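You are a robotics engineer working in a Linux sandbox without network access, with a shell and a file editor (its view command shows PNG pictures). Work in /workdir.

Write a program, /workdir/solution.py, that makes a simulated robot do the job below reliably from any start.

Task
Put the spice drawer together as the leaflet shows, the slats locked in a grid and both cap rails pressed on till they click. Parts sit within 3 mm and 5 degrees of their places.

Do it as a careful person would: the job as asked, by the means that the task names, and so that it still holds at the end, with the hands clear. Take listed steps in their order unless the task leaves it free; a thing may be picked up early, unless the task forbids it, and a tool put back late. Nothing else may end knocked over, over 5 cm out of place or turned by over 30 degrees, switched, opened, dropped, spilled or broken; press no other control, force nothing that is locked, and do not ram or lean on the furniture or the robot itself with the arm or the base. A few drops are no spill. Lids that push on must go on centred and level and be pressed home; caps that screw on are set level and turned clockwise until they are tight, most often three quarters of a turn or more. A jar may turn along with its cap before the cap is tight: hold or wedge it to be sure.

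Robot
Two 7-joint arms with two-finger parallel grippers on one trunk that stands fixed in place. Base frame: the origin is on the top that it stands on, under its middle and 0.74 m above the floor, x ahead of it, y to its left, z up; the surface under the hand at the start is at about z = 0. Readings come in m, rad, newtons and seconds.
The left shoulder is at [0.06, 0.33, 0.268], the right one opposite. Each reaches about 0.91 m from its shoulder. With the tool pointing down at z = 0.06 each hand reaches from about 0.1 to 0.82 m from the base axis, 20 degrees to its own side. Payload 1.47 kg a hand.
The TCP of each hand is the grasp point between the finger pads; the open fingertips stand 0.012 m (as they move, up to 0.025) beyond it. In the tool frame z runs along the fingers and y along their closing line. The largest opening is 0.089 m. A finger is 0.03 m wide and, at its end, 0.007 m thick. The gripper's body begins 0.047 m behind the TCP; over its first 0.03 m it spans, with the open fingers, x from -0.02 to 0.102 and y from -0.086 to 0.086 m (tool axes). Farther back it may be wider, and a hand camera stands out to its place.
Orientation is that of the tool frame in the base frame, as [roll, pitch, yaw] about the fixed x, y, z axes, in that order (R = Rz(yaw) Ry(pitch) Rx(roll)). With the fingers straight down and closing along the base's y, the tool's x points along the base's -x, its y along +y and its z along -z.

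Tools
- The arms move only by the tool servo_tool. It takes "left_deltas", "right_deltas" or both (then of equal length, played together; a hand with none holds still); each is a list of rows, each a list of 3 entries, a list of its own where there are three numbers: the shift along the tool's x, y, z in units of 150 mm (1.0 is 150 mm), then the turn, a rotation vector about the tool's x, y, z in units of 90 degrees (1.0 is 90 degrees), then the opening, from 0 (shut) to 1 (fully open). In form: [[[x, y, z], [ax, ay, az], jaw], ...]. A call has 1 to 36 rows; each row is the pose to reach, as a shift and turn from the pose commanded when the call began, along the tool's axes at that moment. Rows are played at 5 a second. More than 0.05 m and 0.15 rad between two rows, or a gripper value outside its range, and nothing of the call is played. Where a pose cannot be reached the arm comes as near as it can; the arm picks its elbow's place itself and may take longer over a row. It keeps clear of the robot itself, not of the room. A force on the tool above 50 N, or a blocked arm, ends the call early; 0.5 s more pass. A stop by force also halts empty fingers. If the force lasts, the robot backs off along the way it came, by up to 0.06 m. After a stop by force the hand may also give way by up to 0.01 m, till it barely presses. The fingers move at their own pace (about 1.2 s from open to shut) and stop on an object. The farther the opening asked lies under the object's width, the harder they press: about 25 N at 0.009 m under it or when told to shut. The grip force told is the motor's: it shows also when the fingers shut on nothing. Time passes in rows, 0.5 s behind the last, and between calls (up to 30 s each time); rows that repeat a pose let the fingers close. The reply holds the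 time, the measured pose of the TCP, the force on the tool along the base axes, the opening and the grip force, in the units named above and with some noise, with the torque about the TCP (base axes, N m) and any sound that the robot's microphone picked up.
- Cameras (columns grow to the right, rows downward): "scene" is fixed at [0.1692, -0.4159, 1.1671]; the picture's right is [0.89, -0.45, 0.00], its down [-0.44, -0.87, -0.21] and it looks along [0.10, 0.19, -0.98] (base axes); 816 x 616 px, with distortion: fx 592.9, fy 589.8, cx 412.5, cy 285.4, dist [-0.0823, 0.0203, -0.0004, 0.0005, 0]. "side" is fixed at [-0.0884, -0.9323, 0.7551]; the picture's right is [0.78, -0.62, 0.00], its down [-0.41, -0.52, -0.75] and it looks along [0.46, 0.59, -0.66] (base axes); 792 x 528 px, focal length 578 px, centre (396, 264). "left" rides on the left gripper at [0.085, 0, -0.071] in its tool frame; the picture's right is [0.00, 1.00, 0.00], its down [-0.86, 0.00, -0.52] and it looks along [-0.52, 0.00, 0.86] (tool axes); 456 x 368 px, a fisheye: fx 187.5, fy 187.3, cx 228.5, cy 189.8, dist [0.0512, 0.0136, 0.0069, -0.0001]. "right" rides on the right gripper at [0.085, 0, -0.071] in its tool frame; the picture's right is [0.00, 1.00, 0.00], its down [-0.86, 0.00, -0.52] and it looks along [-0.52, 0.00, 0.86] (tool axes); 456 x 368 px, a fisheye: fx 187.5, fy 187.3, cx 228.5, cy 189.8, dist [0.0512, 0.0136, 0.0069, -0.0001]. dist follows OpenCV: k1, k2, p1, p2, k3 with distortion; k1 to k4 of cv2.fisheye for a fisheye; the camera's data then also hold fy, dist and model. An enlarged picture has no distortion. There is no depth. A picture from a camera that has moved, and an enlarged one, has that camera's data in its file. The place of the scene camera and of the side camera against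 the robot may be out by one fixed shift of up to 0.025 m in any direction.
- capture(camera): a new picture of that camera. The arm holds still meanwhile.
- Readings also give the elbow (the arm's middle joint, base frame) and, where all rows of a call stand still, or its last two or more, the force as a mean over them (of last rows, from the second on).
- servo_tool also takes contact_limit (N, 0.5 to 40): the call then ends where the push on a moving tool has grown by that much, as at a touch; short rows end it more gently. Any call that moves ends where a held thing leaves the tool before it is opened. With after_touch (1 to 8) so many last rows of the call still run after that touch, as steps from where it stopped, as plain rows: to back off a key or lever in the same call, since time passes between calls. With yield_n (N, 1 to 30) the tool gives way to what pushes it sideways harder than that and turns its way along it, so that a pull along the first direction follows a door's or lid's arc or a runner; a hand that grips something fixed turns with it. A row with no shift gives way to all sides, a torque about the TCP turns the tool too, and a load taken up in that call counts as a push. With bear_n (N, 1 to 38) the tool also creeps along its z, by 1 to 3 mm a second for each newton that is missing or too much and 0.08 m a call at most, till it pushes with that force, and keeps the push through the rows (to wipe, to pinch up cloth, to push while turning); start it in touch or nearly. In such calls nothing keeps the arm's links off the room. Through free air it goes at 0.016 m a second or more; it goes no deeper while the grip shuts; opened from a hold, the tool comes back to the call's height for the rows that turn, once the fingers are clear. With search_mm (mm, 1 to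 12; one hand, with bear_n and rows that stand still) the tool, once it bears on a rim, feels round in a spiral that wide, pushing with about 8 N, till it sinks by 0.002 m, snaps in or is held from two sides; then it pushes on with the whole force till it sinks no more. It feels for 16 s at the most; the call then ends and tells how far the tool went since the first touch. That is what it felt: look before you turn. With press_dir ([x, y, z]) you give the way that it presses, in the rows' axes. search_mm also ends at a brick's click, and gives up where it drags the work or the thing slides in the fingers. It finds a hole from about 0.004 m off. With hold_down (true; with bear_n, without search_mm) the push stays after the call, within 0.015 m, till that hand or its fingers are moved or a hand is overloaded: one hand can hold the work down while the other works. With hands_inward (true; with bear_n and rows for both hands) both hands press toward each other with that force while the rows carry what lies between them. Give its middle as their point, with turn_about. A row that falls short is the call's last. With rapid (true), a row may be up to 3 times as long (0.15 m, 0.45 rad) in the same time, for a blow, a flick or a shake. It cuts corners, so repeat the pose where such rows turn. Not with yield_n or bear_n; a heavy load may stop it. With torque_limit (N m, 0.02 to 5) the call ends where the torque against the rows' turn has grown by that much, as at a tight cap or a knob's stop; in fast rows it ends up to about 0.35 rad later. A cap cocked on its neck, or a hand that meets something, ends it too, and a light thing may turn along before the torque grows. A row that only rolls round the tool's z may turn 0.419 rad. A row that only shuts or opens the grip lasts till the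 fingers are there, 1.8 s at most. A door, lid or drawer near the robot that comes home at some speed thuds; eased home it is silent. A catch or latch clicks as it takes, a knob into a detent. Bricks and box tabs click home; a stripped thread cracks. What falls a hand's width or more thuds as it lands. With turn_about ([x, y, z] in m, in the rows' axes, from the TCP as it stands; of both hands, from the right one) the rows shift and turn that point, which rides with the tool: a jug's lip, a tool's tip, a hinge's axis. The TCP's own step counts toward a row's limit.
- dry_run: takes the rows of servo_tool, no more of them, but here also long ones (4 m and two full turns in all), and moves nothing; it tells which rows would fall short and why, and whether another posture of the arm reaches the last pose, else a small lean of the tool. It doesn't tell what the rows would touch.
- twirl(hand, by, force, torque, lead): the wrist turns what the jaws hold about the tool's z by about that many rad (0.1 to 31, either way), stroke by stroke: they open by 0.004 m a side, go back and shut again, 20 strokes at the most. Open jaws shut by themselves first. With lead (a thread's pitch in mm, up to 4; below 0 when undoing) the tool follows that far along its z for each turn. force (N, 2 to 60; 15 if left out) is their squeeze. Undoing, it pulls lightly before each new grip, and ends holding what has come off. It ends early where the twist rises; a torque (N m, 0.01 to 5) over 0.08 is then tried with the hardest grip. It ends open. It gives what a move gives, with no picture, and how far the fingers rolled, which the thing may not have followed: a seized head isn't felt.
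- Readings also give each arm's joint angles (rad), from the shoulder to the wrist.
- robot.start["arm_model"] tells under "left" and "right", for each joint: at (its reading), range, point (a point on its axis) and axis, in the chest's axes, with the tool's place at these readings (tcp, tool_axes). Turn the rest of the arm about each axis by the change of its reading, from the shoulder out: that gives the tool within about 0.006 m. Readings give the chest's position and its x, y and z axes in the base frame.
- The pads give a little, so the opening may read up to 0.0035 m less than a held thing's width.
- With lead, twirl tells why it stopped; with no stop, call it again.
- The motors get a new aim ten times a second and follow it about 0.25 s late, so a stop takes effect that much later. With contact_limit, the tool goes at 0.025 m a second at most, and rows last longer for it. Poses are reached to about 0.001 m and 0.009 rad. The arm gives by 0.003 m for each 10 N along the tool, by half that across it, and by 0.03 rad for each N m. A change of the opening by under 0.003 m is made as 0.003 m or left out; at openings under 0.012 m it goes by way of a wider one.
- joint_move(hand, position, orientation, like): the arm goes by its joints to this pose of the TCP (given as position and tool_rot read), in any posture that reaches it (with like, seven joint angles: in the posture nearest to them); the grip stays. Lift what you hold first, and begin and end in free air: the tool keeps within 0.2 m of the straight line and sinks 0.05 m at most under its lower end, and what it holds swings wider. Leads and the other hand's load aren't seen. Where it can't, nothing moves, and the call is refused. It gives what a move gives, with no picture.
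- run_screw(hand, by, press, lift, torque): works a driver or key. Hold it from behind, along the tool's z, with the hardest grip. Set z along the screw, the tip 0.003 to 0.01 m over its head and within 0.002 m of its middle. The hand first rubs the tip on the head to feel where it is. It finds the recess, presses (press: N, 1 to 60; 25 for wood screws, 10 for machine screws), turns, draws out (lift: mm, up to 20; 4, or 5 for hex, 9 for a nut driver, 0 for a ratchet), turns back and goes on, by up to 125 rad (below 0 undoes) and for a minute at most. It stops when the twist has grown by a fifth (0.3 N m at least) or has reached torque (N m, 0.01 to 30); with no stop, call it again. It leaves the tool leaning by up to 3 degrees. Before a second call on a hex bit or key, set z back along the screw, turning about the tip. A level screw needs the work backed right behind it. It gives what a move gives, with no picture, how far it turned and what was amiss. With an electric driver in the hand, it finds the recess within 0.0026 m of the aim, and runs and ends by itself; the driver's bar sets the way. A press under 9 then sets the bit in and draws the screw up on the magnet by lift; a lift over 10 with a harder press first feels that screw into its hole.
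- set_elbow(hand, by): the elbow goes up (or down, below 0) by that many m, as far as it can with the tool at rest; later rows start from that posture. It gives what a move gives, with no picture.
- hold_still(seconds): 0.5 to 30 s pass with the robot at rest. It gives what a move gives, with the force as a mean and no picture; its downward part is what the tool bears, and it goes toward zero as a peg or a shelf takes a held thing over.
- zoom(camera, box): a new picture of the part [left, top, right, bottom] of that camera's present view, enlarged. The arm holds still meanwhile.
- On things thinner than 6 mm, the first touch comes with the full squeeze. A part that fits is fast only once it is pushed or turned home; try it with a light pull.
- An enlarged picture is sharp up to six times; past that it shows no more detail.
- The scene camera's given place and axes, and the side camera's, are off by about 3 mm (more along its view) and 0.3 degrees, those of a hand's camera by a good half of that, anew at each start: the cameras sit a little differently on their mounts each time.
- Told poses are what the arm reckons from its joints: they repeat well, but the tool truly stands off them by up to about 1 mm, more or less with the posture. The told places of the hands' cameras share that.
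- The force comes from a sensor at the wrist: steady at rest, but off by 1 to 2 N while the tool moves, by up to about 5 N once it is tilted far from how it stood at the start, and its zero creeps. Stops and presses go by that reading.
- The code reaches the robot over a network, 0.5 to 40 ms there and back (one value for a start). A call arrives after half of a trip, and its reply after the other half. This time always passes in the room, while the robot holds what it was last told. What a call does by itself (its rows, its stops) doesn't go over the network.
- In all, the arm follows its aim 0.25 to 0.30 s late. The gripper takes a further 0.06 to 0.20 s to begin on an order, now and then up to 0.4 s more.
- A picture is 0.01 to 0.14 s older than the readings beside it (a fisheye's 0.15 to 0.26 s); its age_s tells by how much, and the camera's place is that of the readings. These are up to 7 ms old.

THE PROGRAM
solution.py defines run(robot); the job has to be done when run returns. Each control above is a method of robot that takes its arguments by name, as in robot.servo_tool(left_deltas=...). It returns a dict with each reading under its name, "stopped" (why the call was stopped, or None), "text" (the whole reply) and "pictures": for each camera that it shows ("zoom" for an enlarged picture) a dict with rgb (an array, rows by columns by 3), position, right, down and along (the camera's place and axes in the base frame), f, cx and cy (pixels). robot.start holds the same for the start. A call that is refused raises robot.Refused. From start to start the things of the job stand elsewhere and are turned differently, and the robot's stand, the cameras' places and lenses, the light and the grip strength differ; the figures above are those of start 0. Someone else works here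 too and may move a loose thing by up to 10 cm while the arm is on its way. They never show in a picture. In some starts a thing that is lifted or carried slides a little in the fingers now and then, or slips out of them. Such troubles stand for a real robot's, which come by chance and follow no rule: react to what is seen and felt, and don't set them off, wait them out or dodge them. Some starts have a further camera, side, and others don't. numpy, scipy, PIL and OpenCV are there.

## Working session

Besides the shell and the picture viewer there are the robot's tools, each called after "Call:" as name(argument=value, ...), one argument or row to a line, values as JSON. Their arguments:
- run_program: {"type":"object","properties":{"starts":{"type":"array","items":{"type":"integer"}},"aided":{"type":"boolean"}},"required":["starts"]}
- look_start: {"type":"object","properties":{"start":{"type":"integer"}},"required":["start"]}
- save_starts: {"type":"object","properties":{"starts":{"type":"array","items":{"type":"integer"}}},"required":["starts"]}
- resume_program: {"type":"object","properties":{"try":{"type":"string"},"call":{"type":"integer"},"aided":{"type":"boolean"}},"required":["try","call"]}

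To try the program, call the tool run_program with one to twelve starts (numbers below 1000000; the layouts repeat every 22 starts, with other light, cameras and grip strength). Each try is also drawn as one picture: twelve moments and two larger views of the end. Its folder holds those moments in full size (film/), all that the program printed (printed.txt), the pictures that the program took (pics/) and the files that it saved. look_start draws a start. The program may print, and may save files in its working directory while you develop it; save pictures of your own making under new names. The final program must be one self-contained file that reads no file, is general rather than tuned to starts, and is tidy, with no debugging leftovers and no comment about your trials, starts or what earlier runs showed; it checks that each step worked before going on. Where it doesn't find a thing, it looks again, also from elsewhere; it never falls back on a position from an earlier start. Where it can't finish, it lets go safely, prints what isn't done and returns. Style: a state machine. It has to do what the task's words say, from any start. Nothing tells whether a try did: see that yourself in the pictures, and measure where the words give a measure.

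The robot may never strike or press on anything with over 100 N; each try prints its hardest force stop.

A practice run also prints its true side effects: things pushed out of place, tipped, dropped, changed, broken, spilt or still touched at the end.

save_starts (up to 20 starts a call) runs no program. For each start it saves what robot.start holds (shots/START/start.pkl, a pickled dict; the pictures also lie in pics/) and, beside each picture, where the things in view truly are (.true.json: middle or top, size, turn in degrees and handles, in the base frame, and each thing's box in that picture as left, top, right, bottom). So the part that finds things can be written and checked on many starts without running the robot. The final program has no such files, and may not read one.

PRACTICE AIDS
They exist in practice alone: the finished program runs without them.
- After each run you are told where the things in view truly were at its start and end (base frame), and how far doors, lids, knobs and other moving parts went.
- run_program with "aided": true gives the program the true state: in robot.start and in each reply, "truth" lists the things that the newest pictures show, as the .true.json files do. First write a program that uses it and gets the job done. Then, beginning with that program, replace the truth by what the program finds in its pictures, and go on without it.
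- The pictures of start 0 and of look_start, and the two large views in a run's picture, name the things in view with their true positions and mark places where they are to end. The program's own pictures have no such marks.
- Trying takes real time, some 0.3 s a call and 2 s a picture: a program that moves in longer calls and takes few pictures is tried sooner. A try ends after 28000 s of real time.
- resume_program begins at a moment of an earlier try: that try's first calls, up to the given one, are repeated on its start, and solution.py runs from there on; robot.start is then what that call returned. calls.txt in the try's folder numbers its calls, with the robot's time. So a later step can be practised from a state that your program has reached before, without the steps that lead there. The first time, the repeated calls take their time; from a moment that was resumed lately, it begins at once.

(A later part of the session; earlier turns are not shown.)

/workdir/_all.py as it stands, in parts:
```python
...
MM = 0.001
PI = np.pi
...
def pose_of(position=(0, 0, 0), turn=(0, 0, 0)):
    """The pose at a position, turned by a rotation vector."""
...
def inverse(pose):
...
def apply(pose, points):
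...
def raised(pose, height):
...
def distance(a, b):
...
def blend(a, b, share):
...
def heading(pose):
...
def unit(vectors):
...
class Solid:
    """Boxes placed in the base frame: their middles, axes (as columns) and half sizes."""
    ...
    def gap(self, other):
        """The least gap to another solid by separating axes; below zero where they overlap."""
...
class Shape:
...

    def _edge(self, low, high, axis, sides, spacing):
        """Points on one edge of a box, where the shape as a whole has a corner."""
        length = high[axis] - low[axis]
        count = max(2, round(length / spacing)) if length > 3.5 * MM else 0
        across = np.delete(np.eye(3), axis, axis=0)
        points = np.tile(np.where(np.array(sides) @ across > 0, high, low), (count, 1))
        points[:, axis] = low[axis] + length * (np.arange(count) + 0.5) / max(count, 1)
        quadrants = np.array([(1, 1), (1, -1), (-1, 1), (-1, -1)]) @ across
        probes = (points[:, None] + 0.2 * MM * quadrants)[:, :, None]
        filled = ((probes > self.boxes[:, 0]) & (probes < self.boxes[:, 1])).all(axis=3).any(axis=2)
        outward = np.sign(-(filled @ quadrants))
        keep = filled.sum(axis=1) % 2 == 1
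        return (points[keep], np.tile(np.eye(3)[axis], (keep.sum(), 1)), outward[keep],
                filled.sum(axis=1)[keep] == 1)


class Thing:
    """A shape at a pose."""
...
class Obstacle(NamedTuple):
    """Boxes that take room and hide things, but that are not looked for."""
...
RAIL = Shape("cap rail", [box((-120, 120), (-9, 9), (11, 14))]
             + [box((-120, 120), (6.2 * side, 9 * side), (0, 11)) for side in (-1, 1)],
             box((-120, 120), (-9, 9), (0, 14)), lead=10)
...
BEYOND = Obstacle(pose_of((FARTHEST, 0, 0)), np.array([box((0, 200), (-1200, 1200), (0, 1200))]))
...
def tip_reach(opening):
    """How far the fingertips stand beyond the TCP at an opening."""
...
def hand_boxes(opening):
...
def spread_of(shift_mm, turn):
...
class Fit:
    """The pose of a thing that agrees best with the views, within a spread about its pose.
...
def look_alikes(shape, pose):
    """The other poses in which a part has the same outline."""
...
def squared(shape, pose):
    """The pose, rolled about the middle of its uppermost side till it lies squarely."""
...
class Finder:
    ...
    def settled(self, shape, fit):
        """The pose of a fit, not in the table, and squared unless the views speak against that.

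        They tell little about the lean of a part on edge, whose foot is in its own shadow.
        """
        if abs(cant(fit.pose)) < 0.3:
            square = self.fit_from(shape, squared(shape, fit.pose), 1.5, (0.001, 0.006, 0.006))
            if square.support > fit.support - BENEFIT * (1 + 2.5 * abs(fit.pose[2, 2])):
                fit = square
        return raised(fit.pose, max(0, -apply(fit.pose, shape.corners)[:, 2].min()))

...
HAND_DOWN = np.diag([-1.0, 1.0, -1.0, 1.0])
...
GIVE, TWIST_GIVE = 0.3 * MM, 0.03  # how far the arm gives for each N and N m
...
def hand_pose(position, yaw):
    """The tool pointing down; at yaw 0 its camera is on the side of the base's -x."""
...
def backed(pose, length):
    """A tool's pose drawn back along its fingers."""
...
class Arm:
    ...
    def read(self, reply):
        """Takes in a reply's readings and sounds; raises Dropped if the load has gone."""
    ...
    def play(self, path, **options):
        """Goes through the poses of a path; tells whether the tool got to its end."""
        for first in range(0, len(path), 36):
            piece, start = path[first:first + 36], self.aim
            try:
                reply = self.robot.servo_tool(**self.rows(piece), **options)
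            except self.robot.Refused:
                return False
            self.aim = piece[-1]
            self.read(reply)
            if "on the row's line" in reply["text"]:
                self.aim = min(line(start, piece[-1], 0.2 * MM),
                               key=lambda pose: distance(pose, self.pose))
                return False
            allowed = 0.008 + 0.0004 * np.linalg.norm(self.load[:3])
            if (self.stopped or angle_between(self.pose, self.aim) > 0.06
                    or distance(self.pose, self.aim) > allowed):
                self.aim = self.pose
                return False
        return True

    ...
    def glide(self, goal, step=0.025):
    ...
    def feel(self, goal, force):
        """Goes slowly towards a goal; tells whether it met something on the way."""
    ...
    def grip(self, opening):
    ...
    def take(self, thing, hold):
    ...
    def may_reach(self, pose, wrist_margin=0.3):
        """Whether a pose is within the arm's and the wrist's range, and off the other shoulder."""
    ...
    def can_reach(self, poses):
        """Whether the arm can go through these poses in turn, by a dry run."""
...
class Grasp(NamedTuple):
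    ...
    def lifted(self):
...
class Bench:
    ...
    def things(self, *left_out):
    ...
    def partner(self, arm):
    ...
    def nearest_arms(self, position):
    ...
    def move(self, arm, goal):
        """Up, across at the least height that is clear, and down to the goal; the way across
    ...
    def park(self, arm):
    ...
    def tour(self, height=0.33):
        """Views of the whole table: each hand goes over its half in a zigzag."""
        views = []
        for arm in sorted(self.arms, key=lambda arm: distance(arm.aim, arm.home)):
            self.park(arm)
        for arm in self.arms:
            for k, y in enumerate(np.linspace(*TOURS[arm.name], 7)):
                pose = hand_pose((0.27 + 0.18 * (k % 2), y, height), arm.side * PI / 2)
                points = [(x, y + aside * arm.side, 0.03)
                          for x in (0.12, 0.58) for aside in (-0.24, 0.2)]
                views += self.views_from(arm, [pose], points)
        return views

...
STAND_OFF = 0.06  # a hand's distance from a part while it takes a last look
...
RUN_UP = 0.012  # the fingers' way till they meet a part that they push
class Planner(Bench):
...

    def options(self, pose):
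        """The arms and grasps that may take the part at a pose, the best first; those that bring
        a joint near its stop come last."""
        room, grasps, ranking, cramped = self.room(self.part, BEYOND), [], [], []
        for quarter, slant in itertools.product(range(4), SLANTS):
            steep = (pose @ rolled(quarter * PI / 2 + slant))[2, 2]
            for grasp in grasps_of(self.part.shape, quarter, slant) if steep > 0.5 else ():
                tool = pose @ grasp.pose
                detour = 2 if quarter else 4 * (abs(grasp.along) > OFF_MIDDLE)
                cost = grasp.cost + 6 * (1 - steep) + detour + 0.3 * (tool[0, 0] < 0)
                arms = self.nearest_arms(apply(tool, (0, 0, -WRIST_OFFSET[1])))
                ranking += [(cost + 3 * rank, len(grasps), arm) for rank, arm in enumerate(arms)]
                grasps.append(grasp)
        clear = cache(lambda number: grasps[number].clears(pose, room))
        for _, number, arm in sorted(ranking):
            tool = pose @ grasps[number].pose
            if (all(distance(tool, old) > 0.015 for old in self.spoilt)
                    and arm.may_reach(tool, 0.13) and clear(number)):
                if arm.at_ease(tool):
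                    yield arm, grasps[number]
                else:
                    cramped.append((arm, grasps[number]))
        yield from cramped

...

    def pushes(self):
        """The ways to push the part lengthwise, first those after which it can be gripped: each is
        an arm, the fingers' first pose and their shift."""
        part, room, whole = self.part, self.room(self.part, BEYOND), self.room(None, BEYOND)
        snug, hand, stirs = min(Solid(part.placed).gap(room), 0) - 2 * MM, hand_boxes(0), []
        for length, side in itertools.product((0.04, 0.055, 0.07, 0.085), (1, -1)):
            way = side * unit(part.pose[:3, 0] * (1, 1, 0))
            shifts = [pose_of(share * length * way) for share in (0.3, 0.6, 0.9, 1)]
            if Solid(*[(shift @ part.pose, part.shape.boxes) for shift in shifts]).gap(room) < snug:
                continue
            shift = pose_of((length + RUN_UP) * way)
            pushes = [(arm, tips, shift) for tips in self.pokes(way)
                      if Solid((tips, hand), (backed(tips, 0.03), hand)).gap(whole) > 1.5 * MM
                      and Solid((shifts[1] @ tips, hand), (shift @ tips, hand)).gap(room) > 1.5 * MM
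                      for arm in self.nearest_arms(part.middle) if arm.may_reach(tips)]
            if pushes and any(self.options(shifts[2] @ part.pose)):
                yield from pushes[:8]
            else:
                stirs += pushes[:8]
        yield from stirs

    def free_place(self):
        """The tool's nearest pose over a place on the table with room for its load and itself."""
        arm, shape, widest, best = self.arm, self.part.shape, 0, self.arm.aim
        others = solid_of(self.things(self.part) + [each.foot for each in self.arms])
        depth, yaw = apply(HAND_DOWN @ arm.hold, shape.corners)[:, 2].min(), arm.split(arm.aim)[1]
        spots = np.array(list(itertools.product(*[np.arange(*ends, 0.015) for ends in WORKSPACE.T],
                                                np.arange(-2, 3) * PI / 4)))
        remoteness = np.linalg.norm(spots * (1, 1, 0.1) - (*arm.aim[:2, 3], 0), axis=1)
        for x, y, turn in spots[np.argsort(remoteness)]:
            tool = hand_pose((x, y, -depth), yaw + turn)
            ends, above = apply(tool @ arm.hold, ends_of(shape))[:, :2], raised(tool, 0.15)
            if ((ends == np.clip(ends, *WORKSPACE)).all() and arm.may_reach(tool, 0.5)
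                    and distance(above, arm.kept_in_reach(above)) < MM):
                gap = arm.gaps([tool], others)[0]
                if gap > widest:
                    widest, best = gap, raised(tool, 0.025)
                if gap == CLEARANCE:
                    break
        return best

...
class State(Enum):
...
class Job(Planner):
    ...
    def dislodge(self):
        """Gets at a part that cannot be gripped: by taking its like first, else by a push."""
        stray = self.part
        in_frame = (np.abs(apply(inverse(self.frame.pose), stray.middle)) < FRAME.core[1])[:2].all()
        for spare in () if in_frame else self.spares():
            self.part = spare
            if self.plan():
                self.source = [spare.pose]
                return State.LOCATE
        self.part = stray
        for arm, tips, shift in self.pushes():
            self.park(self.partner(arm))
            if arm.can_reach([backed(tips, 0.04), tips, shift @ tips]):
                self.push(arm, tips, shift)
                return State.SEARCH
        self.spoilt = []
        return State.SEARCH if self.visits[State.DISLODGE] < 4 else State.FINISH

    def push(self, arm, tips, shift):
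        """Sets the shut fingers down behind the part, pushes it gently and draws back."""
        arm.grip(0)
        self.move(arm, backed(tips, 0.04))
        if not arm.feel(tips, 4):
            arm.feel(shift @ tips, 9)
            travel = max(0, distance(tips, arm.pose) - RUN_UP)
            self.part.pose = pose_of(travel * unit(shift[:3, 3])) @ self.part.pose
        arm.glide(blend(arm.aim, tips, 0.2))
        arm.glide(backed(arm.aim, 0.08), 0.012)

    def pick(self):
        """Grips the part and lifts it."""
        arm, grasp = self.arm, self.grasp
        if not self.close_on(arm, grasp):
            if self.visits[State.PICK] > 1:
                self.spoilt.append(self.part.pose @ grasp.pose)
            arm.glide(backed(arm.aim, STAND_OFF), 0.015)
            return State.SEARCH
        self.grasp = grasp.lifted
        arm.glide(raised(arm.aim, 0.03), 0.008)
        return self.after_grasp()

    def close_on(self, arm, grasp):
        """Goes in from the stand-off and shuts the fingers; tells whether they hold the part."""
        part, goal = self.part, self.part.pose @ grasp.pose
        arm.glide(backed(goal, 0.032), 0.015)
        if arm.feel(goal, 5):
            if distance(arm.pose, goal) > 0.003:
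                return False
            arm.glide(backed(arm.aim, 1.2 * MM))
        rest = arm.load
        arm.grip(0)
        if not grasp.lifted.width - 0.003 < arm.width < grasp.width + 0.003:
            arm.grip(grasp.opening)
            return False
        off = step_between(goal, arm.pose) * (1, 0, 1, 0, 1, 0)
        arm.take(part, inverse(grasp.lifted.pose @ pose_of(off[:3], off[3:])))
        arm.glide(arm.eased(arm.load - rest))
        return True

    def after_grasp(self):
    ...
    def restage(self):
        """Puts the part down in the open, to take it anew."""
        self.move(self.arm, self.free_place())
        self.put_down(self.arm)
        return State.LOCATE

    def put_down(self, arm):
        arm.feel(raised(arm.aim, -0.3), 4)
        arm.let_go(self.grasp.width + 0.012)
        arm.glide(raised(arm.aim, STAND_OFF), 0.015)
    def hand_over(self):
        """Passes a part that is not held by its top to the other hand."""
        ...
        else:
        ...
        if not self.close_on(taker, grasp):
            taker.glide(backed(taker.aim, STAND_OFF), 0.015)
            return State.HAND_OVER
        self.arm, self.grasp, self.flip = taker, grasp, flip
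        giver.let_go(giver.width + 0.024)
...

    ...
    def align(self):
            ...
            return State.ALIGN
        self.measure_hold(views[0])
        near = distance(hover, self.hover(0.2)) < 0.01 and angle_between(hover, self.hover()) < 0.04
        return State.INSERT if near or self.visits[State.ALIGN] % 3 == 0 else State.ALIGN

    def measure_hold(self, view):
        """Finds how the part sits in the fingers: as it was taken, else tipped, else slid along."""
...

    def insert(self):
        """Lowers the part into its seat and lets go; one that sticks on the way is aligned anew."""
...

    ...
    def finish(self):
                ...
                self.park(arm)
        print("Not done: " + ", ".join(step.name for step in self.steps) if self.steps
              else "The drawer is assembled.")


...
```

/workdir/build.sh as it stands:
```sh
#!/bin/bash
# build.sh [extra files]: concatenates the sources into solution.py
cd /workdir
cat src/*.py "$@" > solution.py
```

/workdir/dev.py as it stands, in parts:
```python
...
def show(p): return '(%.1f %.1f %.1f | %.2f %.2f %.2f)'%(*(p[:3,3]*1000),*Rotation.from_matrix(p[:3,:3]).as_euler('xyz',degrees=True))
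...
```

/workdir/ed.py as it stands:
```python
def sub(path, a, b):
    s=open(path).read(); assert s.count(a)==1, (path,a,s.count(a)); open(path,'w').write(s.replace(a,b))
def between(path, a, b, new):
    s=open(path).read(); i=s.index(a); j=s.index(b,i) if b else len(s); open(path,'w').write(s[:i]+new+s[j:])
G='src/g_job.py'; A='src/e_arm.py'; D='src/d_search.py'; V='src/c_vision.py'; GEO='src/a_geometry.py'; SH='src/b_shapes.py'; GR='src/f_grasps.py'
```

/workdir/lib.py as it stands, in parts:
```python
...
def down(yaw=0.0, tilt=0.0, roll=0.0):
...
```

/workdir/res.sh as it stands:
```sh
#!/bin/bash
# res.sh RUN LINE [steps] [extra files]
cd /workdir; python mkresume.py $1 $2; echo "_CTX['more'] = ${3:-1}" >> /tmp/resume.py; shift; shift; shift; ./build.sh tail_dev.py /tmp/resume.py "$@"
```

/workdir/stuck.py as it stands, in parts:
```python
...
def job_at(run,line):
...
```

```bash
cd /workdir; cat tail_try.py; grep -v "sup 0.[0-4]" runs/030_start14/log.txt | cut -c1-200 | head -60; cat drop.py | head -70; cat t24.py
```

```text
def _drag(self):
    part, arm = self.part, self.nearest_arms(self.part.middle)[0]
    way = unit(np.cross(part.pose[:3, 0], (0, 0, 1))); way *= np.sign(way @ (part.middle - self.frame.middle)) * WAY
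    spot = apply(part.pose, part.shape.middle + (ALONG, 0, 0)) + way * OFF
    yaw = min((heading(part.pose) + s * PI / 2 for s in (1, -1)), key=lambda y: abs(arm.split(hand_pose(spot, y))[0] - PI))
    tips = hand_pose(spot + (0, 0, 0.02 + tip_reach(0)), yaw)
    self.park(self.partner(arm)); arm.grip(0); self.move(arm, tips)
    rest = arm.load
    _log('    feel', arm.feel(raised(tips, -0.04), 3), _show(arm.pose), arm.load - rest)
    for k in range(3):
        _log('    drag', arm.play(line(arm.aim, pose_of(way * 0.012) @ arm.aim, 0.002), bear_n=5), _show(arm.pose), _show(arm.aim), arm.load - rest)
    _log('    text', arm.reply['text'][-600:].replace('\n', ' / '))
    arm.glide(raised(arm.aim, 0.05), 0.01)
    _log('    after', _show(arm.pose), _show(arm.aim))
    Job.locate = lambda j: (_log('    found', _show(j.part.pose), j.part.middle), State.FINISH)[1]
    return State.SEARCH
Job.dislodge = _drag
WAY, ALONG, OFF = 1, 0, 0
def _drag2(self):
    _drag(self)
    self.part = min((p for p in self.parts if p.shape is RAIL), key=lambda p: p.middle[1]); _log('    rail', _show(self.part.pose))
    global WAY; WAY = -1
    _drag(self)
    return State.FINISH
Job.dislodge = _drag2
    feel True (286.7 -385.4 47.5 | 179.79 0.00 -96.43) [-0.3  -0.3   0.6  -0.01 -0.09 -0.01]
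    drag True (285.5 -396.6 47.6 | 179.79 0.00 -96.43) (285.3 -396.5 47.6 | -180.00 0.00 -96.45) [ 0.1   2.3   3.5  -0.04 -0.01 -0.01]
    drag True (283.4 -409.1 47.4 | 179.79 0.11 -96.49) (284.0 -408.5 47.6 | -180.00 0.00 -96.45) [-0.3   1.5   4.5   0.03 -0.01  0.02]
    drag True (282.6 -420.3 47.6 | 179.79 0.11 -96.43) (282.7 -420.4 47.6 | -180.00 0.00 -96.45) [-0.5   3.2   6.7   0.02 -0.01 -0.01]
    text orce: 0.1 / left_joint angles: [-0.78, -0.552, -0.021, 2.255, -0.01, 1.435, -0.798] / left_elbow: [-0.018, 0.254, 0.545] / right_position: [0.2826, -0.4203, 0.0476] / right_tool_rot: [3.138, 
    after (282.7 -420.6 96.1 | 179.79 0.00 -96.43) (282.7 -420.4 97.6 | -180.00 0.00 -96.45)
    rail (360.8 -678.0 0.8 | 0.01 0.36 178.66)
    feel True (360.8 -678.1 38.6 | 179.91 -0.11 -91.39) [0.   0.   0.5  0.05 0.05 0.  ]
    drag True (361.5 -667.7 38.6 | 179.97 -0.40 -91.50) (361.1 -666.0 38.6 | -180.00 0.00 -91.34) [-0.1  -2.2   3.6  -0.02 -0.01 -0.01]
    drag True (361.4 -654.6 38.4 | 179.97 -0.29 -91.39) (361.3 -654.0 38.6 | -180.00 0.00 -91.34) [ 0.1  -1.5   4.2  -0.01  0.03 -0.01]
    drag True (361.4 -643.5 38.4 | -179.97 -0.40 -91.50) (361.6 -642.0 38.6 | -180.00 0.00 -91.34) [-0.4  -2.2   4.4  -0.06 -0.01 -0.01]
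    text e: 0.1 / left_joint angles: [-0.78, -0.552, -0.021, 2.255, -0.01, 1.435, -0.798] / left_elbow: [-0.018, 0.254, 0.545] / right_position: [0.3614, -0.6435, 0.0384] / right_tool_rot: [-3.141, -0
    after (361.5 -641.8 86.9 | 179.91 -0.23 -91.39) (361.6 -642.0 88.6 | -180.00 0.00 -91.34)
FINISH [the near long slat] call 1102 t=2615 cpu=0
"""offline rigid-body drop sampler -> drops_N.pkl"""
from dev import *
def pts(shape):
    return np.concatenate([shape.points[shape.convex], np.unique(shape.corners,axis=0)])
def contacts(P, mid, ax, half):
    # P (n,3) vs boxes
    d=np.einsum('bnj,bjk->bnk',P[None]-mid[:,None],ax); pen=half[:,None]-np.abs(d)
    b,n=np.nonzero(pen.min(axis=2)>0)
    if not len(b): return np.zeros((0,3)),np.zeros((0,3)),np.zeros(0)
    k=pen[b,n].argmin(axis=1); return P[n], ax[b,:,k]*np.sign(d[b,n,k])[:,None], pen[b,n,k]
def simple(shape):
    if shape is BACK: return np.array([shape.core])
    if shape is FRONT: return np.array([FACE,KNOB,box((-136,136),(-6,6),(0,70)),box((-110,110),(-18,-6),(0,64))])
    if shape is FRAME: return np.array([box((-135,135),(-165,165),(-20,2)),box((-120,120),(-144,144),(-20,8))]+[box((-120,120),(132*s,144*s),(0,90)) for s in (-1,1)])
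    if shape.name=='rack': b=shape.boxes.copy(); b[:,0,2]=-0.02; return b
    if shape is LEAFLET: return np.array([box((-210,210),(-1,12),(0,297))])
    return np.array([shape.core])
def settle(shape,pose,world,v0,w0):
    bx=simple(shape); vol=np.prod(bx[:,1]-bx[:,0],axis=1); m=vol/vol.sum(); c=(m[:,None]*bx.mean(1)).sum(0)
    I=sum(mi*(np.diag(((b[1]-b[0])**2).sum()-(b[1]-b[0])**2)/12+((b.mean(0)-c)**2).sum()*np.eye(3)-np.outer(b.mean(0)-c,b.mean(0)-c)) for mi,b in zip(m,bx)); Ii=np.linalg.inv(I)
    A=pts(Shape('s',list(bx),bx[0],spacing=5))-c; W=Solid(*[(t.pose,simple(t.shape)) for t in world],TABLE.placed)
    B=np.concatenate([apply(t.pose,pts(Shape('s',list(simple(t.shape)),bx[0],spacing=5))) for t in world]); B=B[B[:,2]>0.001]
    R=pose[:3,:3].copy(); x=apply(pose,c); v=np.array(v0,float); w=np.array(w0,float); dt=0.0005; still=0
    for it in range(4000):
        if it%10==0:
            T=np.eye(4); T[:3,:3]=R; T[:3,3]=x-R@c
            d=np.einsum('bnj,bjk->bnk',(A@R.T+x)[None]-W.middles[:,None],W.axes); dd=(np.abs(d)-W.halves[:,None]).max(axis=2)<0.012
            nb=dd.any(axis=1); An=A[dd.any(axis=0)]; L=apply(inverse(T),B); Bn=B[((L>shape.low-0.012)&(L<shape.high+0.012)).all(axis=1)]
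        p1,n1,d1=contacts(An@R.T+x,W.middles[nb],W.axes[nb],W.halves[nb])
        p2,n2,d2=contacts(Bn,(bx.mean(1)-c)@R.T+x,np.broadcast_to(R,(len(bx),3,3)),(bx[:,1]-bx[:,0])/2)
        p=np.concatenate([p1,p2]); n=np.concatenate([n1,-n2]); d=np.concatenate([d1,d2]); F=np.array([0,0,-9.81]); M=np.zeros(3)
        if len(d):
            r=p-x; u=v+np.cross(w,r); un=(u*n).sum(1); ut=u-un[:,None]*n
            fn=np.maximum(2.5e5*d-450*un,0)/len(d); sp=np.linalg.norm(ut,axis=1)+1e-9
            f=fn[:,None]*n-ut*np.minimum(0.6*fn/sp,500/len(d))[:,None]; F=F+f.sum(0); M=np.cross(r,f).sum(0)
        v+=F*dt; w+=R@Ii@R.T@M*dt; x+=v*dt; R=cv2.Rodrigues(w*dt)[0]@R
        still=still+1 if np.linalg.norm(v)<0.02 and np.linalg.norm(w)<0.4 else 0
        if still>300: break
    T=np.eye(4); T[:3,:3]=R; T[:3,3]=x-R@c; return T
def stages(run):
    r=Run('runs/'+run); out=[]; seen=set()
    for k in r.tags('align'):
        if r.d[k-1]['tag']!='locate': continue
        T=r.things(k-1); U=r.things(k); i=int(np.argmax([distance(a.pose,b.pose) for a,b in zip(T,U)]))
        if i not in seen: seen.add(i); out.append((T,T[i],U[i].pose))
    return out
if __name__=='__main__':
    seed=int(sys.argv[1]); rng=np.random.default_rng(seed); out=[]
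    for run in sys.argv[2:]:
        for done,(T,part,hov) in enumerate(stages(run)):
            world=[t for t in T if t is not part]
            for k in range(8):
                top=hov[2,3]+0.01
                if k<4: p=raised(part.pose,rng.uniform(0.03,top-part.pose[2,3])); v=(0,0,0.05)
                else:
                    p=blend(raised(part.pose,top-part.pose[2,3]),raised(hov,0.01),rng.uniform(0,1)); v=0.1*unit(hov[:3,3]-p[:3,3])*(1,1,0)
                p=p@pose_of(rng.normal(size=3)*0.001,rng.normal(size=3)*(0.04,0.03,0.01))
                q=settle(part.shape,p,world,v,p[:3,:3]@(rng.normal(size=3)*(0.7,0.5,0.05)))
                out.append((run,done,k,q)); print(run,done,k,part.shape.name,show(q),flush=True)
    pickle.dump(out,open(f'drops_{seed}.pkl','wb'))
from t23 import *
from stuck import job_at, CASES
KEYS={'1':[('017_start24', 0, 1),('017_start24', 7, 5),('017_start24', 7, 7),('017_start24', 8, 6)],'2':[('017_start26', 2, 5),('017_start28', 0, 4),('017_start28', 0, 7),('017_start28', 8, 4),('017_start28', 8, 5)]}
def hard(seed):
    for key,j in jobs(seed):
        if key in KEYS[seed]:
            later(j); yield key,j
    for c in CASES[int(seed)-1::2]: 
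        j=job_at(*c); later(j); yield c,j
if __name__=='__main__':
  for key,j in hard(sys.argv[1]):
    part=j.part; t=time.time(); g=any(j.options(part.pose)); t1=time.time()
    print(key,part.shape.name,show(part.pose),'grip',g,'%.0fs'%(t1-t))
    if g: continue
    for arm,tips,shift in itertools.islice(j.pushes(),1):
        s=unit(shift[:3,3])*(np.linalg.norm(shift[:3,3])-0.012)
        print('   push',arm.name,show(tips),s,'%.0fs'%(time.time()-t1),'then grip',any(j.options(pose_of(s)@part.pose)))
```

```bash
cd /workdir; python - <<'E'
from ed import *
sub(GEO,'''    def _edge(self, low, high, axis, sides, spacing):''','''    def levels(self, pose):
        """The heights of its lowest and its highest point at a pose."""
        heights = apply(pose, self.corners)[:, 2]
        return heights.min(), heights.max()

    def _edge(self, low, high, axis, sides, spacing):''')
sub(D,"max(0, -apply(fit.pose, shape.corners)[:, 2].min())","max(0, -shape.levels(fit.pose)[0])")
sub(G,"apply(HAND_DOWN @ arm.hold, shape.corners)[:, 2].min()","shape.levels(HAND_DOWN @ arm.hold)[0]")

sub(G,'''    def options(self, pose):''','''    def room_round(self, pose):
        """The room for taking the part at a pose; one that lies flat but on nothing known is taken
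        to lie on its like."""
        shape, room = self.part.shape, self.room(self.part, BEYOND)
        if abs(pose[2, 1]) < 0.98 or Solid((pose, shape.boxes)).gap(room) < 0.004:
            return room
        beneath = raised(pose, -np.ptp(shape.levels(pose)) - MM)
        return self.room(self.part, BEYOND, Obstacle(beneath, shape.boxes))

    def options(self, pose):''')
sub(G,"room, grasps, ranking, cramped = self.room(self.part, BEYOND), [], [], []","room, grasps, ranking, cramped = self.room_round(pose), [], [], []")

between(G,"    def pushes(self):","    def free_place(self):",'''    def drags(self, way):
        """Poses of the shut fingers just over a part that lies flat, to draw it a level way."""
        part, yaw = self.part, np.arctan2(way[1], way[0])
        low, high = part.shape.levels(part.pose)
        ahead = way * np.ptp(apply(part.pose, part.shape.corners) @ way) / 4
        for along, turn in itertools.product((0, 0.03, -0.03), np.arange(4) * PI / 2):
            x, y, _ = part.middle + ahead + along * part.pose[:3, 0]
            if high - low < 0.025:
                yield hand_pose((x, y, high + tip_reach(0) + 2.5 * MM), yaw + turn)

    def pushes(self):
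        """The ways to push the part lengthwise or to drag it sideways, first those after which it
        can be gripped: each is an arm, the fingers' first pose, their shift and whether they drag."""
        part, room, whole = self.part, self.room(self.part, BEYOND), self.room(None, BEYOND)
        snug, hand, stirs = min(Solid(part.placed).gap(room), 0) - 2 * MM, hand_boxes(0), []
        for length, side in itertools.product((0.04, 0.055, 0.07, 0.085), (0, 2, 1, 3)):
            way = pose_of(turn=(0, 0, heading(part.pose) + side * PI / 2))[:3, 0]
            shifts = [pose_of(share * length * way) for share in (0.3, 0.6, 0.9, 1)]
            if Solid(*[(shift @ part.pose, part.shape.boxes) for shift in shifts]).gap(room) < snug:
                continue
            shift, drag = pose_of((length + RUN_UP) * way), side % 2 == 1
            pushes = [(arm, tips, shift, drag) for tips in (self.drags if drag else self.pokes)(way)
                      if Solid((tips, hand), (backed(tips, 0.03), hand)).gap(whole) > 1.5 * MM
                      and Solid((shifts[1] @ tips, hand), (shift @ tips, hand)).gap(room) > 1.5 * MM
                      for arm in self.nearest_arms(part.middle) if arm.may_reach(tips)]
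            if pushes and any(self.options(shifts[2] @ part.pose)):
                yield from pushes[:8]
            else:
                stirs += pushes[:8]
        yield from stirs

''')
sub(G,'''        for arm, tips, shift in self.pushes():
            self.park(self.partner(arm))
            if arm.can_reach([backed(tips, 0.04), tips, shift @ tips]):
                self.push(arm, tips, shift)
                return State.SEARCH
''','''        for arm, tips, shift, drag in self.pushes():
            self.park(self.partner(arm))
            if arm.can_reach([backed(tips, 0.04), tips, shift @ tips]):
                arm.grip(0)
                self.move(arm, backed(tips, 0.04))
                travel = (self.drag if drag else self.push)(arm, tips, shift)
                stray.pose = pose_of(max(0, travel - RUN_UP) * unit(shift[:3, 3])) @ stray.pose
                arm.glide(backed(arm.aim, 0.08), 0.012)
                return State.SEARCH
''')
between(G,"    def push(self, arm, tips, shift):","    def close_on(self, arm, grasp):",'''    def push(self, arm, tips, shift):
        """Sets the fingers down behind the part and pushes gently; tells how far they went."""
        if arm.feel(tips, 4):
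            return 0
        arm.feel(shift @ tips, 9)
        travel = distance(tips, arm.pose)
        arm.glide(blend(arm.aim, tips, 0.2))
        return travel

    def drag(self, arm, tips, shift):
        """Bears lightly on the part with the fingers and draws it along; tells how far they went."""
        if not arm.feel(raised(tips, -0.01), 3):
            return 0
        arm.glide(raised(arm.aim, -7 * GIVE))
        arm.feel(shift @ arm.aim, 12)
        return distance(tips, arm.pose)

    def pick(self):
        """Grips the part and lifts it."""
        arm, grasp = self.arm, self.grasp
        if self.close_on(arm, grasp):
            self.grasp = grasp.lifted
            arm.glide(raised(arm.aim, 0.03), 0.008)
            return self.after_grasp()
        if self.visits[State.PICK] > 1:
            self.spoilt.append(self.part.pose @ grasp.pose)
        corrected = self.part.shape is RAIL and self.roll_by_feel()
        self.draw_back(arm, grasp)
        return State.LOCATE if corrected else State.SEARCH

    def roll_by_feel(self):
        """Takes a rail to lie a quarter turn round if the fingers have met its other width."""
        rail, widths = self.part, np.ptp(RAIL.core, axis=0)[1:]
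        if abs(self.arm.width + self.grasp.lifted.width - widths.sum()) > 0.002:
            return False
        pose = max(look_alikes(RAIL, squared(RAIL, rail.pose))[::2], key=lambda pose: pose[2, 2])
        rail.pose = raised(pose, RAIL.levels(rail.pose)[0] - RAIL.levels(pose)[0])
        return True

    def draw_back(self, arm, grasp):
        arm.grip(grasp.opening)
        arm.glide(backed(arm.aim, STAND_OFF), 0.015)

''')
sub(G,'''            arm.grip(grasp.opening)
            return False
        off =''','''            return False
        off =''')
sub(G,'''            taker.glide(backed(taker.aim, STAND_OFF), 0.015)
            return State.HAND_OVER
''','''            self.draw_back(taker, grasp)
            return State.HAND_OVER if self.visits[State.HAND_OVER] % 2 else State.RESTAGE
''')
sub(G,'''        self.move(self.arm, self.free_place())
        self.put_down(self.arm)
        return State.LOCATE

    def put_down(self, arm):
        arm.feel(raised(arm.aim, -0.3), 4)
''','''        self.park(self.partner(self.arm))
        self.move(self.arm, self.free_place())
        self.put_down(self.arm)
        return State.LOCATE

    def put_down(self, arm):
        arm.feel(raised(arm.aim, -arm.aim[2, 3]), 4)
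''')
sub(G,'''        self.measure_hold(views[0])
        near =''','''        self.measure_hold(views[0])
        if self.part.shape is RAIL and self.inverted(views[0]):
            return State.HAND_OVER
        near =''')
sub(G,'''    def insert(self):''','''    def inverted(self, view):
        """Whether the held rail shows the edges of its open side; its hold is then corrected."""
        arm, rail = self.arm, self.part
        fit = Fit(Thing(RAIL, look_alikes(RAIL, rail.pose)[1]), [view], self.things(rail),
                  spread_of((0.7, 0.7, 2), (0.004, 0.015, 0.004)))
        if fit.support > 0.46:
            arm.take(rail, inverse(arm.pose) @ fit.pose)
            self.grasp = self.grasp._replace(quarter=2)
        return self.grasp.quarter == 2

    def insert(self):''')
between(G,'''        for arm in self.arms:
            with suppress(Blocked, Dropped):''','''        print("Not done: "''','''        for arm in sorted(self.arms, key=lambda arm: arm.held is not None):
            with suppress(Blocked, Dropped):
                if arm.held:
                    with suppress(Blocked):
                        self.move(arm, self.free_place())
                    self.put_down(arm)
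                self.park(arm)
''')
E
./build.sh tail_dev.py; awk 'length>100{print FILENAME": "$0}' src/*.py
python - <<'E'
from stuck import *
for c in (('037_start10',215),):
    L=open(f'runs/{c[0]}/log.txt').read().splitlines(); n=[i+1 for i,l in enumerate(L) if l.startswith('DISLODGE')][0]; print(n)
    j=job_at(c[0],n); t=time.time()
    for arm,tips,shift,drag in itertools.islice(j.pushes(),3): print(arm.name,show(tips),shift[:3,3],drag,'%.0fs'%(time.time()-t))
E
cat mkresume.py
```

```text
src/g_job.py:         can be gripped: each is an arm, the fingers' first pose, their shift and whether they drag."""
src/g_job.py:         """Bears lightly on the part with the fingers and draws it along; tells how far they went."""
206
right (346.5 -178.6 43.0 | 180.00 0.00 12.11) [-0.0508 -0.0109  0.    ] True 1s
left (346.5 -178.6 43.0 | 180.00 0.00 12.11) [-0.0508 -0.0109  0.    ] True 1s
right (346.5 -178.6 43.0 | 180.00 0.00 102.11) [-0.0508 -0.0109  0.    ] True 1s
"""mkresume.py RUN LINE : writes /tmp/resume.py, which starts the job in the state that begins at (or before) that line of the log"""
import sys, re, base64, pickle, os
run, lineno = 'runs/'+sys.argv[1], int(sys.argv[2])
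L=open(run+'/log.txt').read().splitlines()
heads=[(n,l) for n,l in enumerate(L,1) if re.match('[A-Z]',l)]
k=max(i for i,(n,l) in enumerate(heads) if n<=lineno); print(heads[k][1])
if os.path.exists(run+'/states.pkl'): S=pickle.load(open(run+'/states.pkl','rb'))[k]
else:
    import numpy as np
    D=pickle.load(open(run+'/data.pkl','rb')); v=int(sys.argv[3]); done=int(sys.argv[4])
    T=D[v]['things']; P=[t for t in D[v-1]['things'] if not any(np.allclose(t[1],u[1],atol=0.003) and t[0]==u[0] for u in T)]
    T=T+P; F=T[0][1]
    S=dict(state=heads[k][1].split()[0],things=T,fitted=[(i,np.linalg.inv(F)@t[1]) for i,t in enumerate(T) if i and t[0] not in('rack','batten','leaflet') and np.linalg.norm(t[1][:2,3]-F[:2,3])<0.15],done=done,part=len(T)-1,source=[P[0][1]],arm=None,grasp=None,flip=None,
       arms=[dict(mount=[d for d in D if d['arm']==n][-1]['mount'],held=False,hold=None,clicks=0,opening=0.089) for n in('left','right')])
S['call']=int(heads[k][1].split('call ')[1].split()[0])
open('/tmp/resume.py','w').write('\n_RESUME = pickle.loads(__import__("base64").b64decode(%r))\n'%base64.b64encode(pickle.dumps(S)))
```

```bash
cd /workdir; python - <<'E'
from ed import *
sub(G,'''        can be gripped: each is an arm, the fingers' first pose, their shift and whether they drag."""''','''        can be gripped. Each is an arm, the fingers' first pose, their shift and if it is a drag."""''')
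sub(G,'''"""Bears lightly on the part with the fingers and draws it along; tells how far they went."""''','''"""Bears the fingers lightly on the part and draws it along; tells how far they went."""''')
sub(G,'''        arm.feel(raised(arm.aim, -arm.aim[2, 3]), 4)
''','''        """Lowers the load till it rests and lets go; holds on if the arm cannot get down."""
        arm.feel(raised(arm.aim, -arm.aim[2, 3]), 4)
        if self.part.shape.levels(self.part.pose)[0] > 0.11:
            raise Blocked
''')
sub(G,'''                    self.put_down(arm)
                self.park(arm)
''','''                    self.put_down(arm)
            with suppress(Blocked, Dropped):
                self.park(arm)
''')
E
awk 'length>100{print FILENAME": "$0}' src/*.py; ./res.sh 037_start10 206 1
```

```text
DISLODGE [the right short slat] call 276 t=596 cpu=108
```

Call:
resume_program(
  try="037_start10",
  call=276,
)

```text
start 10: the program ran to its end; ended at 786 s after 89 calls; force stops 0; side effects: none; picture: runs/038_start10/film.png
truly, at the start (base frame, m): drawer back panel middle [0.33, 0.025, 0.04], turned -180.0 degrees; spice drawer front middle [0.33, -0.499, 0.055], turned 0.0 degrees; short divider slat middle [0.33, 0.078, 0.032], turned 0.0 degrees; short divider slat middle [0.33, 0.126, 0.032], turned 0.0 degrees; short divider slat middle [0.33, 0.174, 0.032], turned 0.0 degrees; long divider slat middle [0.33, -0.385, 0.032], turned 0.0 degrees; long divider slat middle [0.33, -0.433, 0.032], turned 0.0 degrees; cap rail middle [0.38, 0.284, 0.007], turned -85.0 degrees; cap rail middle [0.3, -0.673, 0.007], turned 38.0 degrees; drawer leaflet middle [0.606, -0.055, 0.133], turned -94.0 degrees; drawer frame middle [0.315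, -0.18, 0.046], turned -90.0 degrees
truly, at the end (base frame, m): drawer back panel middle [0.419, -0.181, 0.043], turned 90.0 degrees; spice drawer front middle [0.188, -0.18, 0.058], turned -90.0 degrees; short divider slat middle [0.315, -0.248, 0.035], turned 180.0 degrees; short divider slat middle [0.33, 0.126, 0.032], turned 0.0 degrees; short divider slat middle [0.33, 0.174, 0.032], turned 0.0 degrees; long divider slat middle [0.33, -0.385, 0.032], turned 0.0 degrees; long divider slat middle [0.33, -0.433, 0.032], turned 0.0 degrees; cap rail middle [0.38, 0.284, 0.007], turned -85.0 degrees; cap rail middle [0.3, -0.673, 0.007], turned 38.0 degrees
Not done: the middle short slat, the left short slat, the far long slat, the near long slat, the right cap rail, the left cap rail
extra {'dislodge': 1, 'search': 1, 'locate': -8, 'pick': -8, 'hand_over': 1, 'align': -8, 'insert': -8, 'verify': -8} t=786 cpu=15
```

```bash
cd /workdir; grep -v "sup 0.[0-4]" runs/038_start10/log.txt | grep -v "fit l\|fit cap\|fit fr" | cut -c1-170 | head -22; grep -n "ALIGN \[the left cap rail\] call 838" runs/037_start3/log.txt; grep -n "call 593 " runs/037_start5/log.txt;  grep -n "call 580 " runs/037_start20/log.txt; ./res.sh 037_start3 $(grep -n "ALIGN \[the left cap rail\] call 838" runs/037_start3/log.txt | cut -d: -f1) 2
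```

```text
DISLODGE [the right short slat] call 278 t=596 cpu=0
      feel True (347.2 -178.5 38.4 | 179.91 -0.23 12.09) [-0.3  -0.6   0.8   0.09 -0.04 -0.01]
      feel False (297.3 -188.8 38.3 | -179.98 -0.40 11.97) [ 1.6   0.6   4.7   0.06 -0.03 -0.02]
SEARCH [the right short slat] call 286 t=617 cpu=1
    fit short slat v0-6 (330.6 170.6 5.3 | -2.20 0.17 -0.21) step [  0.7  -0.8   0.5 -38.3   4.2  -1.4] sup 0.60 end 0.69 n 575 ev 143
    fit short slat v0-6 (330.6 125.3 4.4 | -0.75 0.02 179.82) step [ -0.8  -0.3  -0.5 -12.8  -0.3  -1.7] sup 0.68 end 0.75 n 922 ev 305
    fit short slat v0-6 (341.9 -184.4 11.7 | -90.39 -0.36 96.98) step [-2.3  0.1  7.7 -7.4 89.5  1.7] sup 0.58 end 0.60 n 1576 ev 355
    fit short slat v0-6 (341.6 -184.6 11.7 | -90.00 -0.29 96.63) step [-0.  -0.1  0.3 -0.   6.3  1.2] sup 0.58 end 0.60 n 1581 ev 364
      misfit [188.7 -15.8]
LOCATE [the right short slat] call 306 t=650 cpu=12
    fit short slat v7-7 (341.4 -183.6 9.8 | -89.99 -0.05 96.63) step [ 1.   1.9  0.1  0.2 -0.   4.1] sup 0.71 end 0.72 n 157 ev 56
PICK [the right short slat] call 310 t=671 cpu=13
    grasp right q 1 along -70 open 78 w 54.0 (-70.0 -18.9 27.0 | 90.00 0.00 -180.00)
HAND_OVER [the right short slat] call 316 t=681 cpu=13
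    fit short slat v8-8 (375.3 -22.8 235.0 | -44.90 -0.28 -0.05) step [ 0.8 -1.6 -0.8  5.6  0.2  0.8] sup 0.85 end 0.74 n 150 ev 75
    grasp left q 0 along 0 open 30 w 6.0 (0.0 0.0 52.8 | 180.00 0.00 180.00)
ALIGN [the right short slat] call 336 t=731 cpu=14
    fit short slat v9-9 (314.2 -235.4 108.1 | -0.21 0.13 179.79) step [ 0.5  0.7  0.6 -0.1 -2.2 -1.7] sup 0.76 end 0.64 n 67 ev 27
INSERT [the right short slat] call 339 t=739 cpu=14
      feel False (314.1 -248.4 101.0 | -0.21 0.13 179.79) [-0.2  -0.5   0.    0.08 -0.04  0.  ]
      feel False (314.6 -248.9 93.8 | -0.21 0.13 179.79) [-0.1  -0.4   0.1   0.08 -0.03  0.  ]
      feel False (314.7 -249.7 86.8 | 0.02 0.13 -179.92) [-0.1  -0.4  -0.1   0.08 -0.02  0.  ]
524:ALIGN [the left cap rail] call 838 t=1690 cpu=213
418:PICK [the right cap rail] call 593 t=1220 cpu=155
480:HAND_OVER [the far long slat] call 580 t=1214 cpu=173
ALIGN [the left cap rail] call 838 t=1690 cpu=213
```

Call:
resume_program(
  try="037_start3",
  call=838,
)

```text
start 3: the program ran to its end; ended at 1851 s after 83 calls; force stops 0; side effects: none; picture: runs/039_start3/film.png
truly, at the start (base frame, m): drawer back panel middle [0.33, 0.025, 0.04], turned 180.0 degrees; spice drawer front middle [0.403, -0.673, 0.05], turned 0.0 degrees; short divider slat middle [0.33, 0.078, 0.032], turned 0.0 degrees; short divider slat middle [0.33, 0.126, 0.032], turned 0.0 degrees; short divider slat middle [0.33, 0.174, 0.032], turned 0.0 degrees; long divider slat middle [0.33, -0.385, 0.032], turned 0.0 degrees; long divider slat middle [0.33, -0.433, 0.032], turned 0.0 degrees; cap rail middle [0.232, 0.268, 0.007], turned -88.0 degrees; cap rail middle [0.437, -0.562, 0.007], turned -94.0 degrees; drawer leaflet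 middle [0.608, -0.163, 0.133], turned -89.0 degrees; drawer frame middle [0.315, -0.18, 0.046], turned -90.0 degrees
truly, at the end (base frame, m): drawer back panel middle [0.419, -0.182, 0.043], turned 90.0 degrees; spice drawer front middle [0.189, -0.182, 0.058], turned -90.0 degrees; short divider slat middle [0.315, -0.248, 0.035], turned 0.0 degrees; short divider slat middle [0.315, -0.181, 0.035], turned 0.0 degrees; short divider slat middle [0.315, -0.114, 0.035], turned 0.0 degrees; long divider slat middle [0.349, -0.181, 0.035], turned 90.0 degrees; long divider slat middle [0.282, -0.181, 0.035], turned 90.0 degrees; cap rail middle [0.315, -0.043, 0.086], turned 90.0 degrees; cap rail middle [0.315, -0.319, 0.086], turned -90.0 degrees
The drawer is assembled.
extra {'align': -7, 'hand_over': 2, 'insert': -8, 'press': -1, 'verify': -8, 'choose': -9} t=1850 cpu=7
```

```bash
cd /workdir; ./res.sh 037_start5 418 1
```

```text
PICK [the right cap rail] call 593 t=1220 cpu=155
```

Call:
resume_program(
  try="037_start5",
  call=593,
)

```text
start 5: the program ran to its end; ended at 1292 s after 49 calls; force stops 0; side effects: none; picture: runs/040_start5/film.png
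truly, at the start (base frame, m): drawer back panel middle [0.33, 0.025, 0.04], turned -180.0 degrees; spice drawer front middle [0.33, -0.499, 0.055], turned 0.0 degrees; short divider slat middle [0.33, 0.078, 0.032], turned 0.0 degrees; short divider slat middle [0.33, 0.126, 0.032], turned 0.0 degrees; short divider slat middle [0.33, 0.174, 0.032], turned 0.0 degrees; long divider slat middle [0.33, -0.385, 0.032], turned 0.0 degrees; long divider slat middle [0.33, -0.433, 0.032], turned 0.0 degrees; cap rail middle [0.329, 0.277, 0.007], turned 110.0 degrees; cap rail middle [0.31, -0.653, 0.007], turned 60.0 degrees; drawer frame middle [0.315, -0.18, 0.046], turned -90.0 degrees; drawer leaflet middle [0.592, -0.202, 0.133], turned -87.0 degrees
truly, at the end (base frame, m): drawer back panel middle [0.419, -0.181, 0.043], turned 90.0 degrees; spice drawer front middle [0.189, -0.182, 0.058], turned -90.0 degrees; short divider slat middle [0.315, -0.248, 0.035], turned 0.0 degrees; short divider slat middle [0.315, -0.181, 0.035], turned 0.0 degrees; short divider slat middle [0.315, -0.114, 0.035], turned 0.0 degrees; long divider slat middle [0.349, -0.181, 0.035], turned 90.0 degrees; long divider slat middle [0.282, -0.18, 0.035], turned 90.0 degrees; cap rail middle [0.329, 0.277, 0.007], turned 110.0 degrees; cap rail middle [0.315, -0.319, 0.086], turned 90.0 degrees
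Not done: the left cap rail
extra {'pick': -7, 'locate': -8, 'align': -8, 'insert': -8, 'press': -1, 'verify': -8} t=1292 cpu=2
```

```bash
cd /workdir; ./res.sh 037_start20 480 2
```

```text
HAND_OVER [the far long slat] call 580 t=1214 cpu=173
```

Call:
resume_program(
  try="037_start20",
  call=580,
)

```text
start 20: the program ran to its end; ended at 2270 s after 487 calls; force stops 0; side effects: none; picture: runs/041_start20/film.png
truly, at the start (base frame, m): drawer back panel middle [0.33, 0.025, 0.04], turned -180.0 degrees; spice drawer front middle [0.33, -0.499, 0.055], turned 0.0 degrees; short divider slat middle [0.33, 0.078, 0.032], turned 0.0 degrees; short divider slat middle [0.33, 0.126, 0.032], turned 0.0 degrees; short divider slat middle [0.33, 0.174, 0.032], turned 0.0 degrees; long divider slat middle [0.33, -0.385, 0.032], turned 0.0 degrees; long divider slat middle [0.33, -0.433, 0.032], turned 0.0 degrees; cap rail middle [0.363, 0.276, 0.007], turned -82.0 degrees; cap rail middle [0.273, -0.646, 0.007], turned 81.0 degrees; drawer leaflet middle [0.604, -0.161, 0.133], turned -87.0 degrees; drawer frame middle [0.315, -0.18, 0.046], turned -90.0 degrees
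truly, at the end (base frame, m): drawer back panel middle [0.42, -0.179, 0.043], turned 90.0 degrees; spice drawer front middle [0.189, -0.181, 0.058], turned -90.0 degrees; short divider slat middle [0.303, -0.261, 0.048], turned 4.0 degrees; short divider slat middle [0.302, -0.198, 0.048], turned 2.0 degrees; short divider slat middle [0.369, 0.046, 0.026], turned 22.0 degrees; long divider slat middle [0.314, -0.157, 0.062], turned -53.0 degrees; long divider slat middle [0.501, 0.172, 0.003], turned 124.0 degrees; cap rail middle [0.356, 0.294, 0.007], turned -74.0 degrees; cap rail middle [0.273, -0.646, 0.007], turned 81.0 degrees
Not done: the far long slat, the near long slat, the right cap rail, the left cap rail
extra {'hand_over': 3, 'restage': 1, 'locate': -5, 'search': 8, 'pick': -7, 'insert': -1, 'BLOCKED': 1, 'recover': 1, 'survey': 1, 'identify': 1, 'choose': -9} t=2270 cpu=201
```

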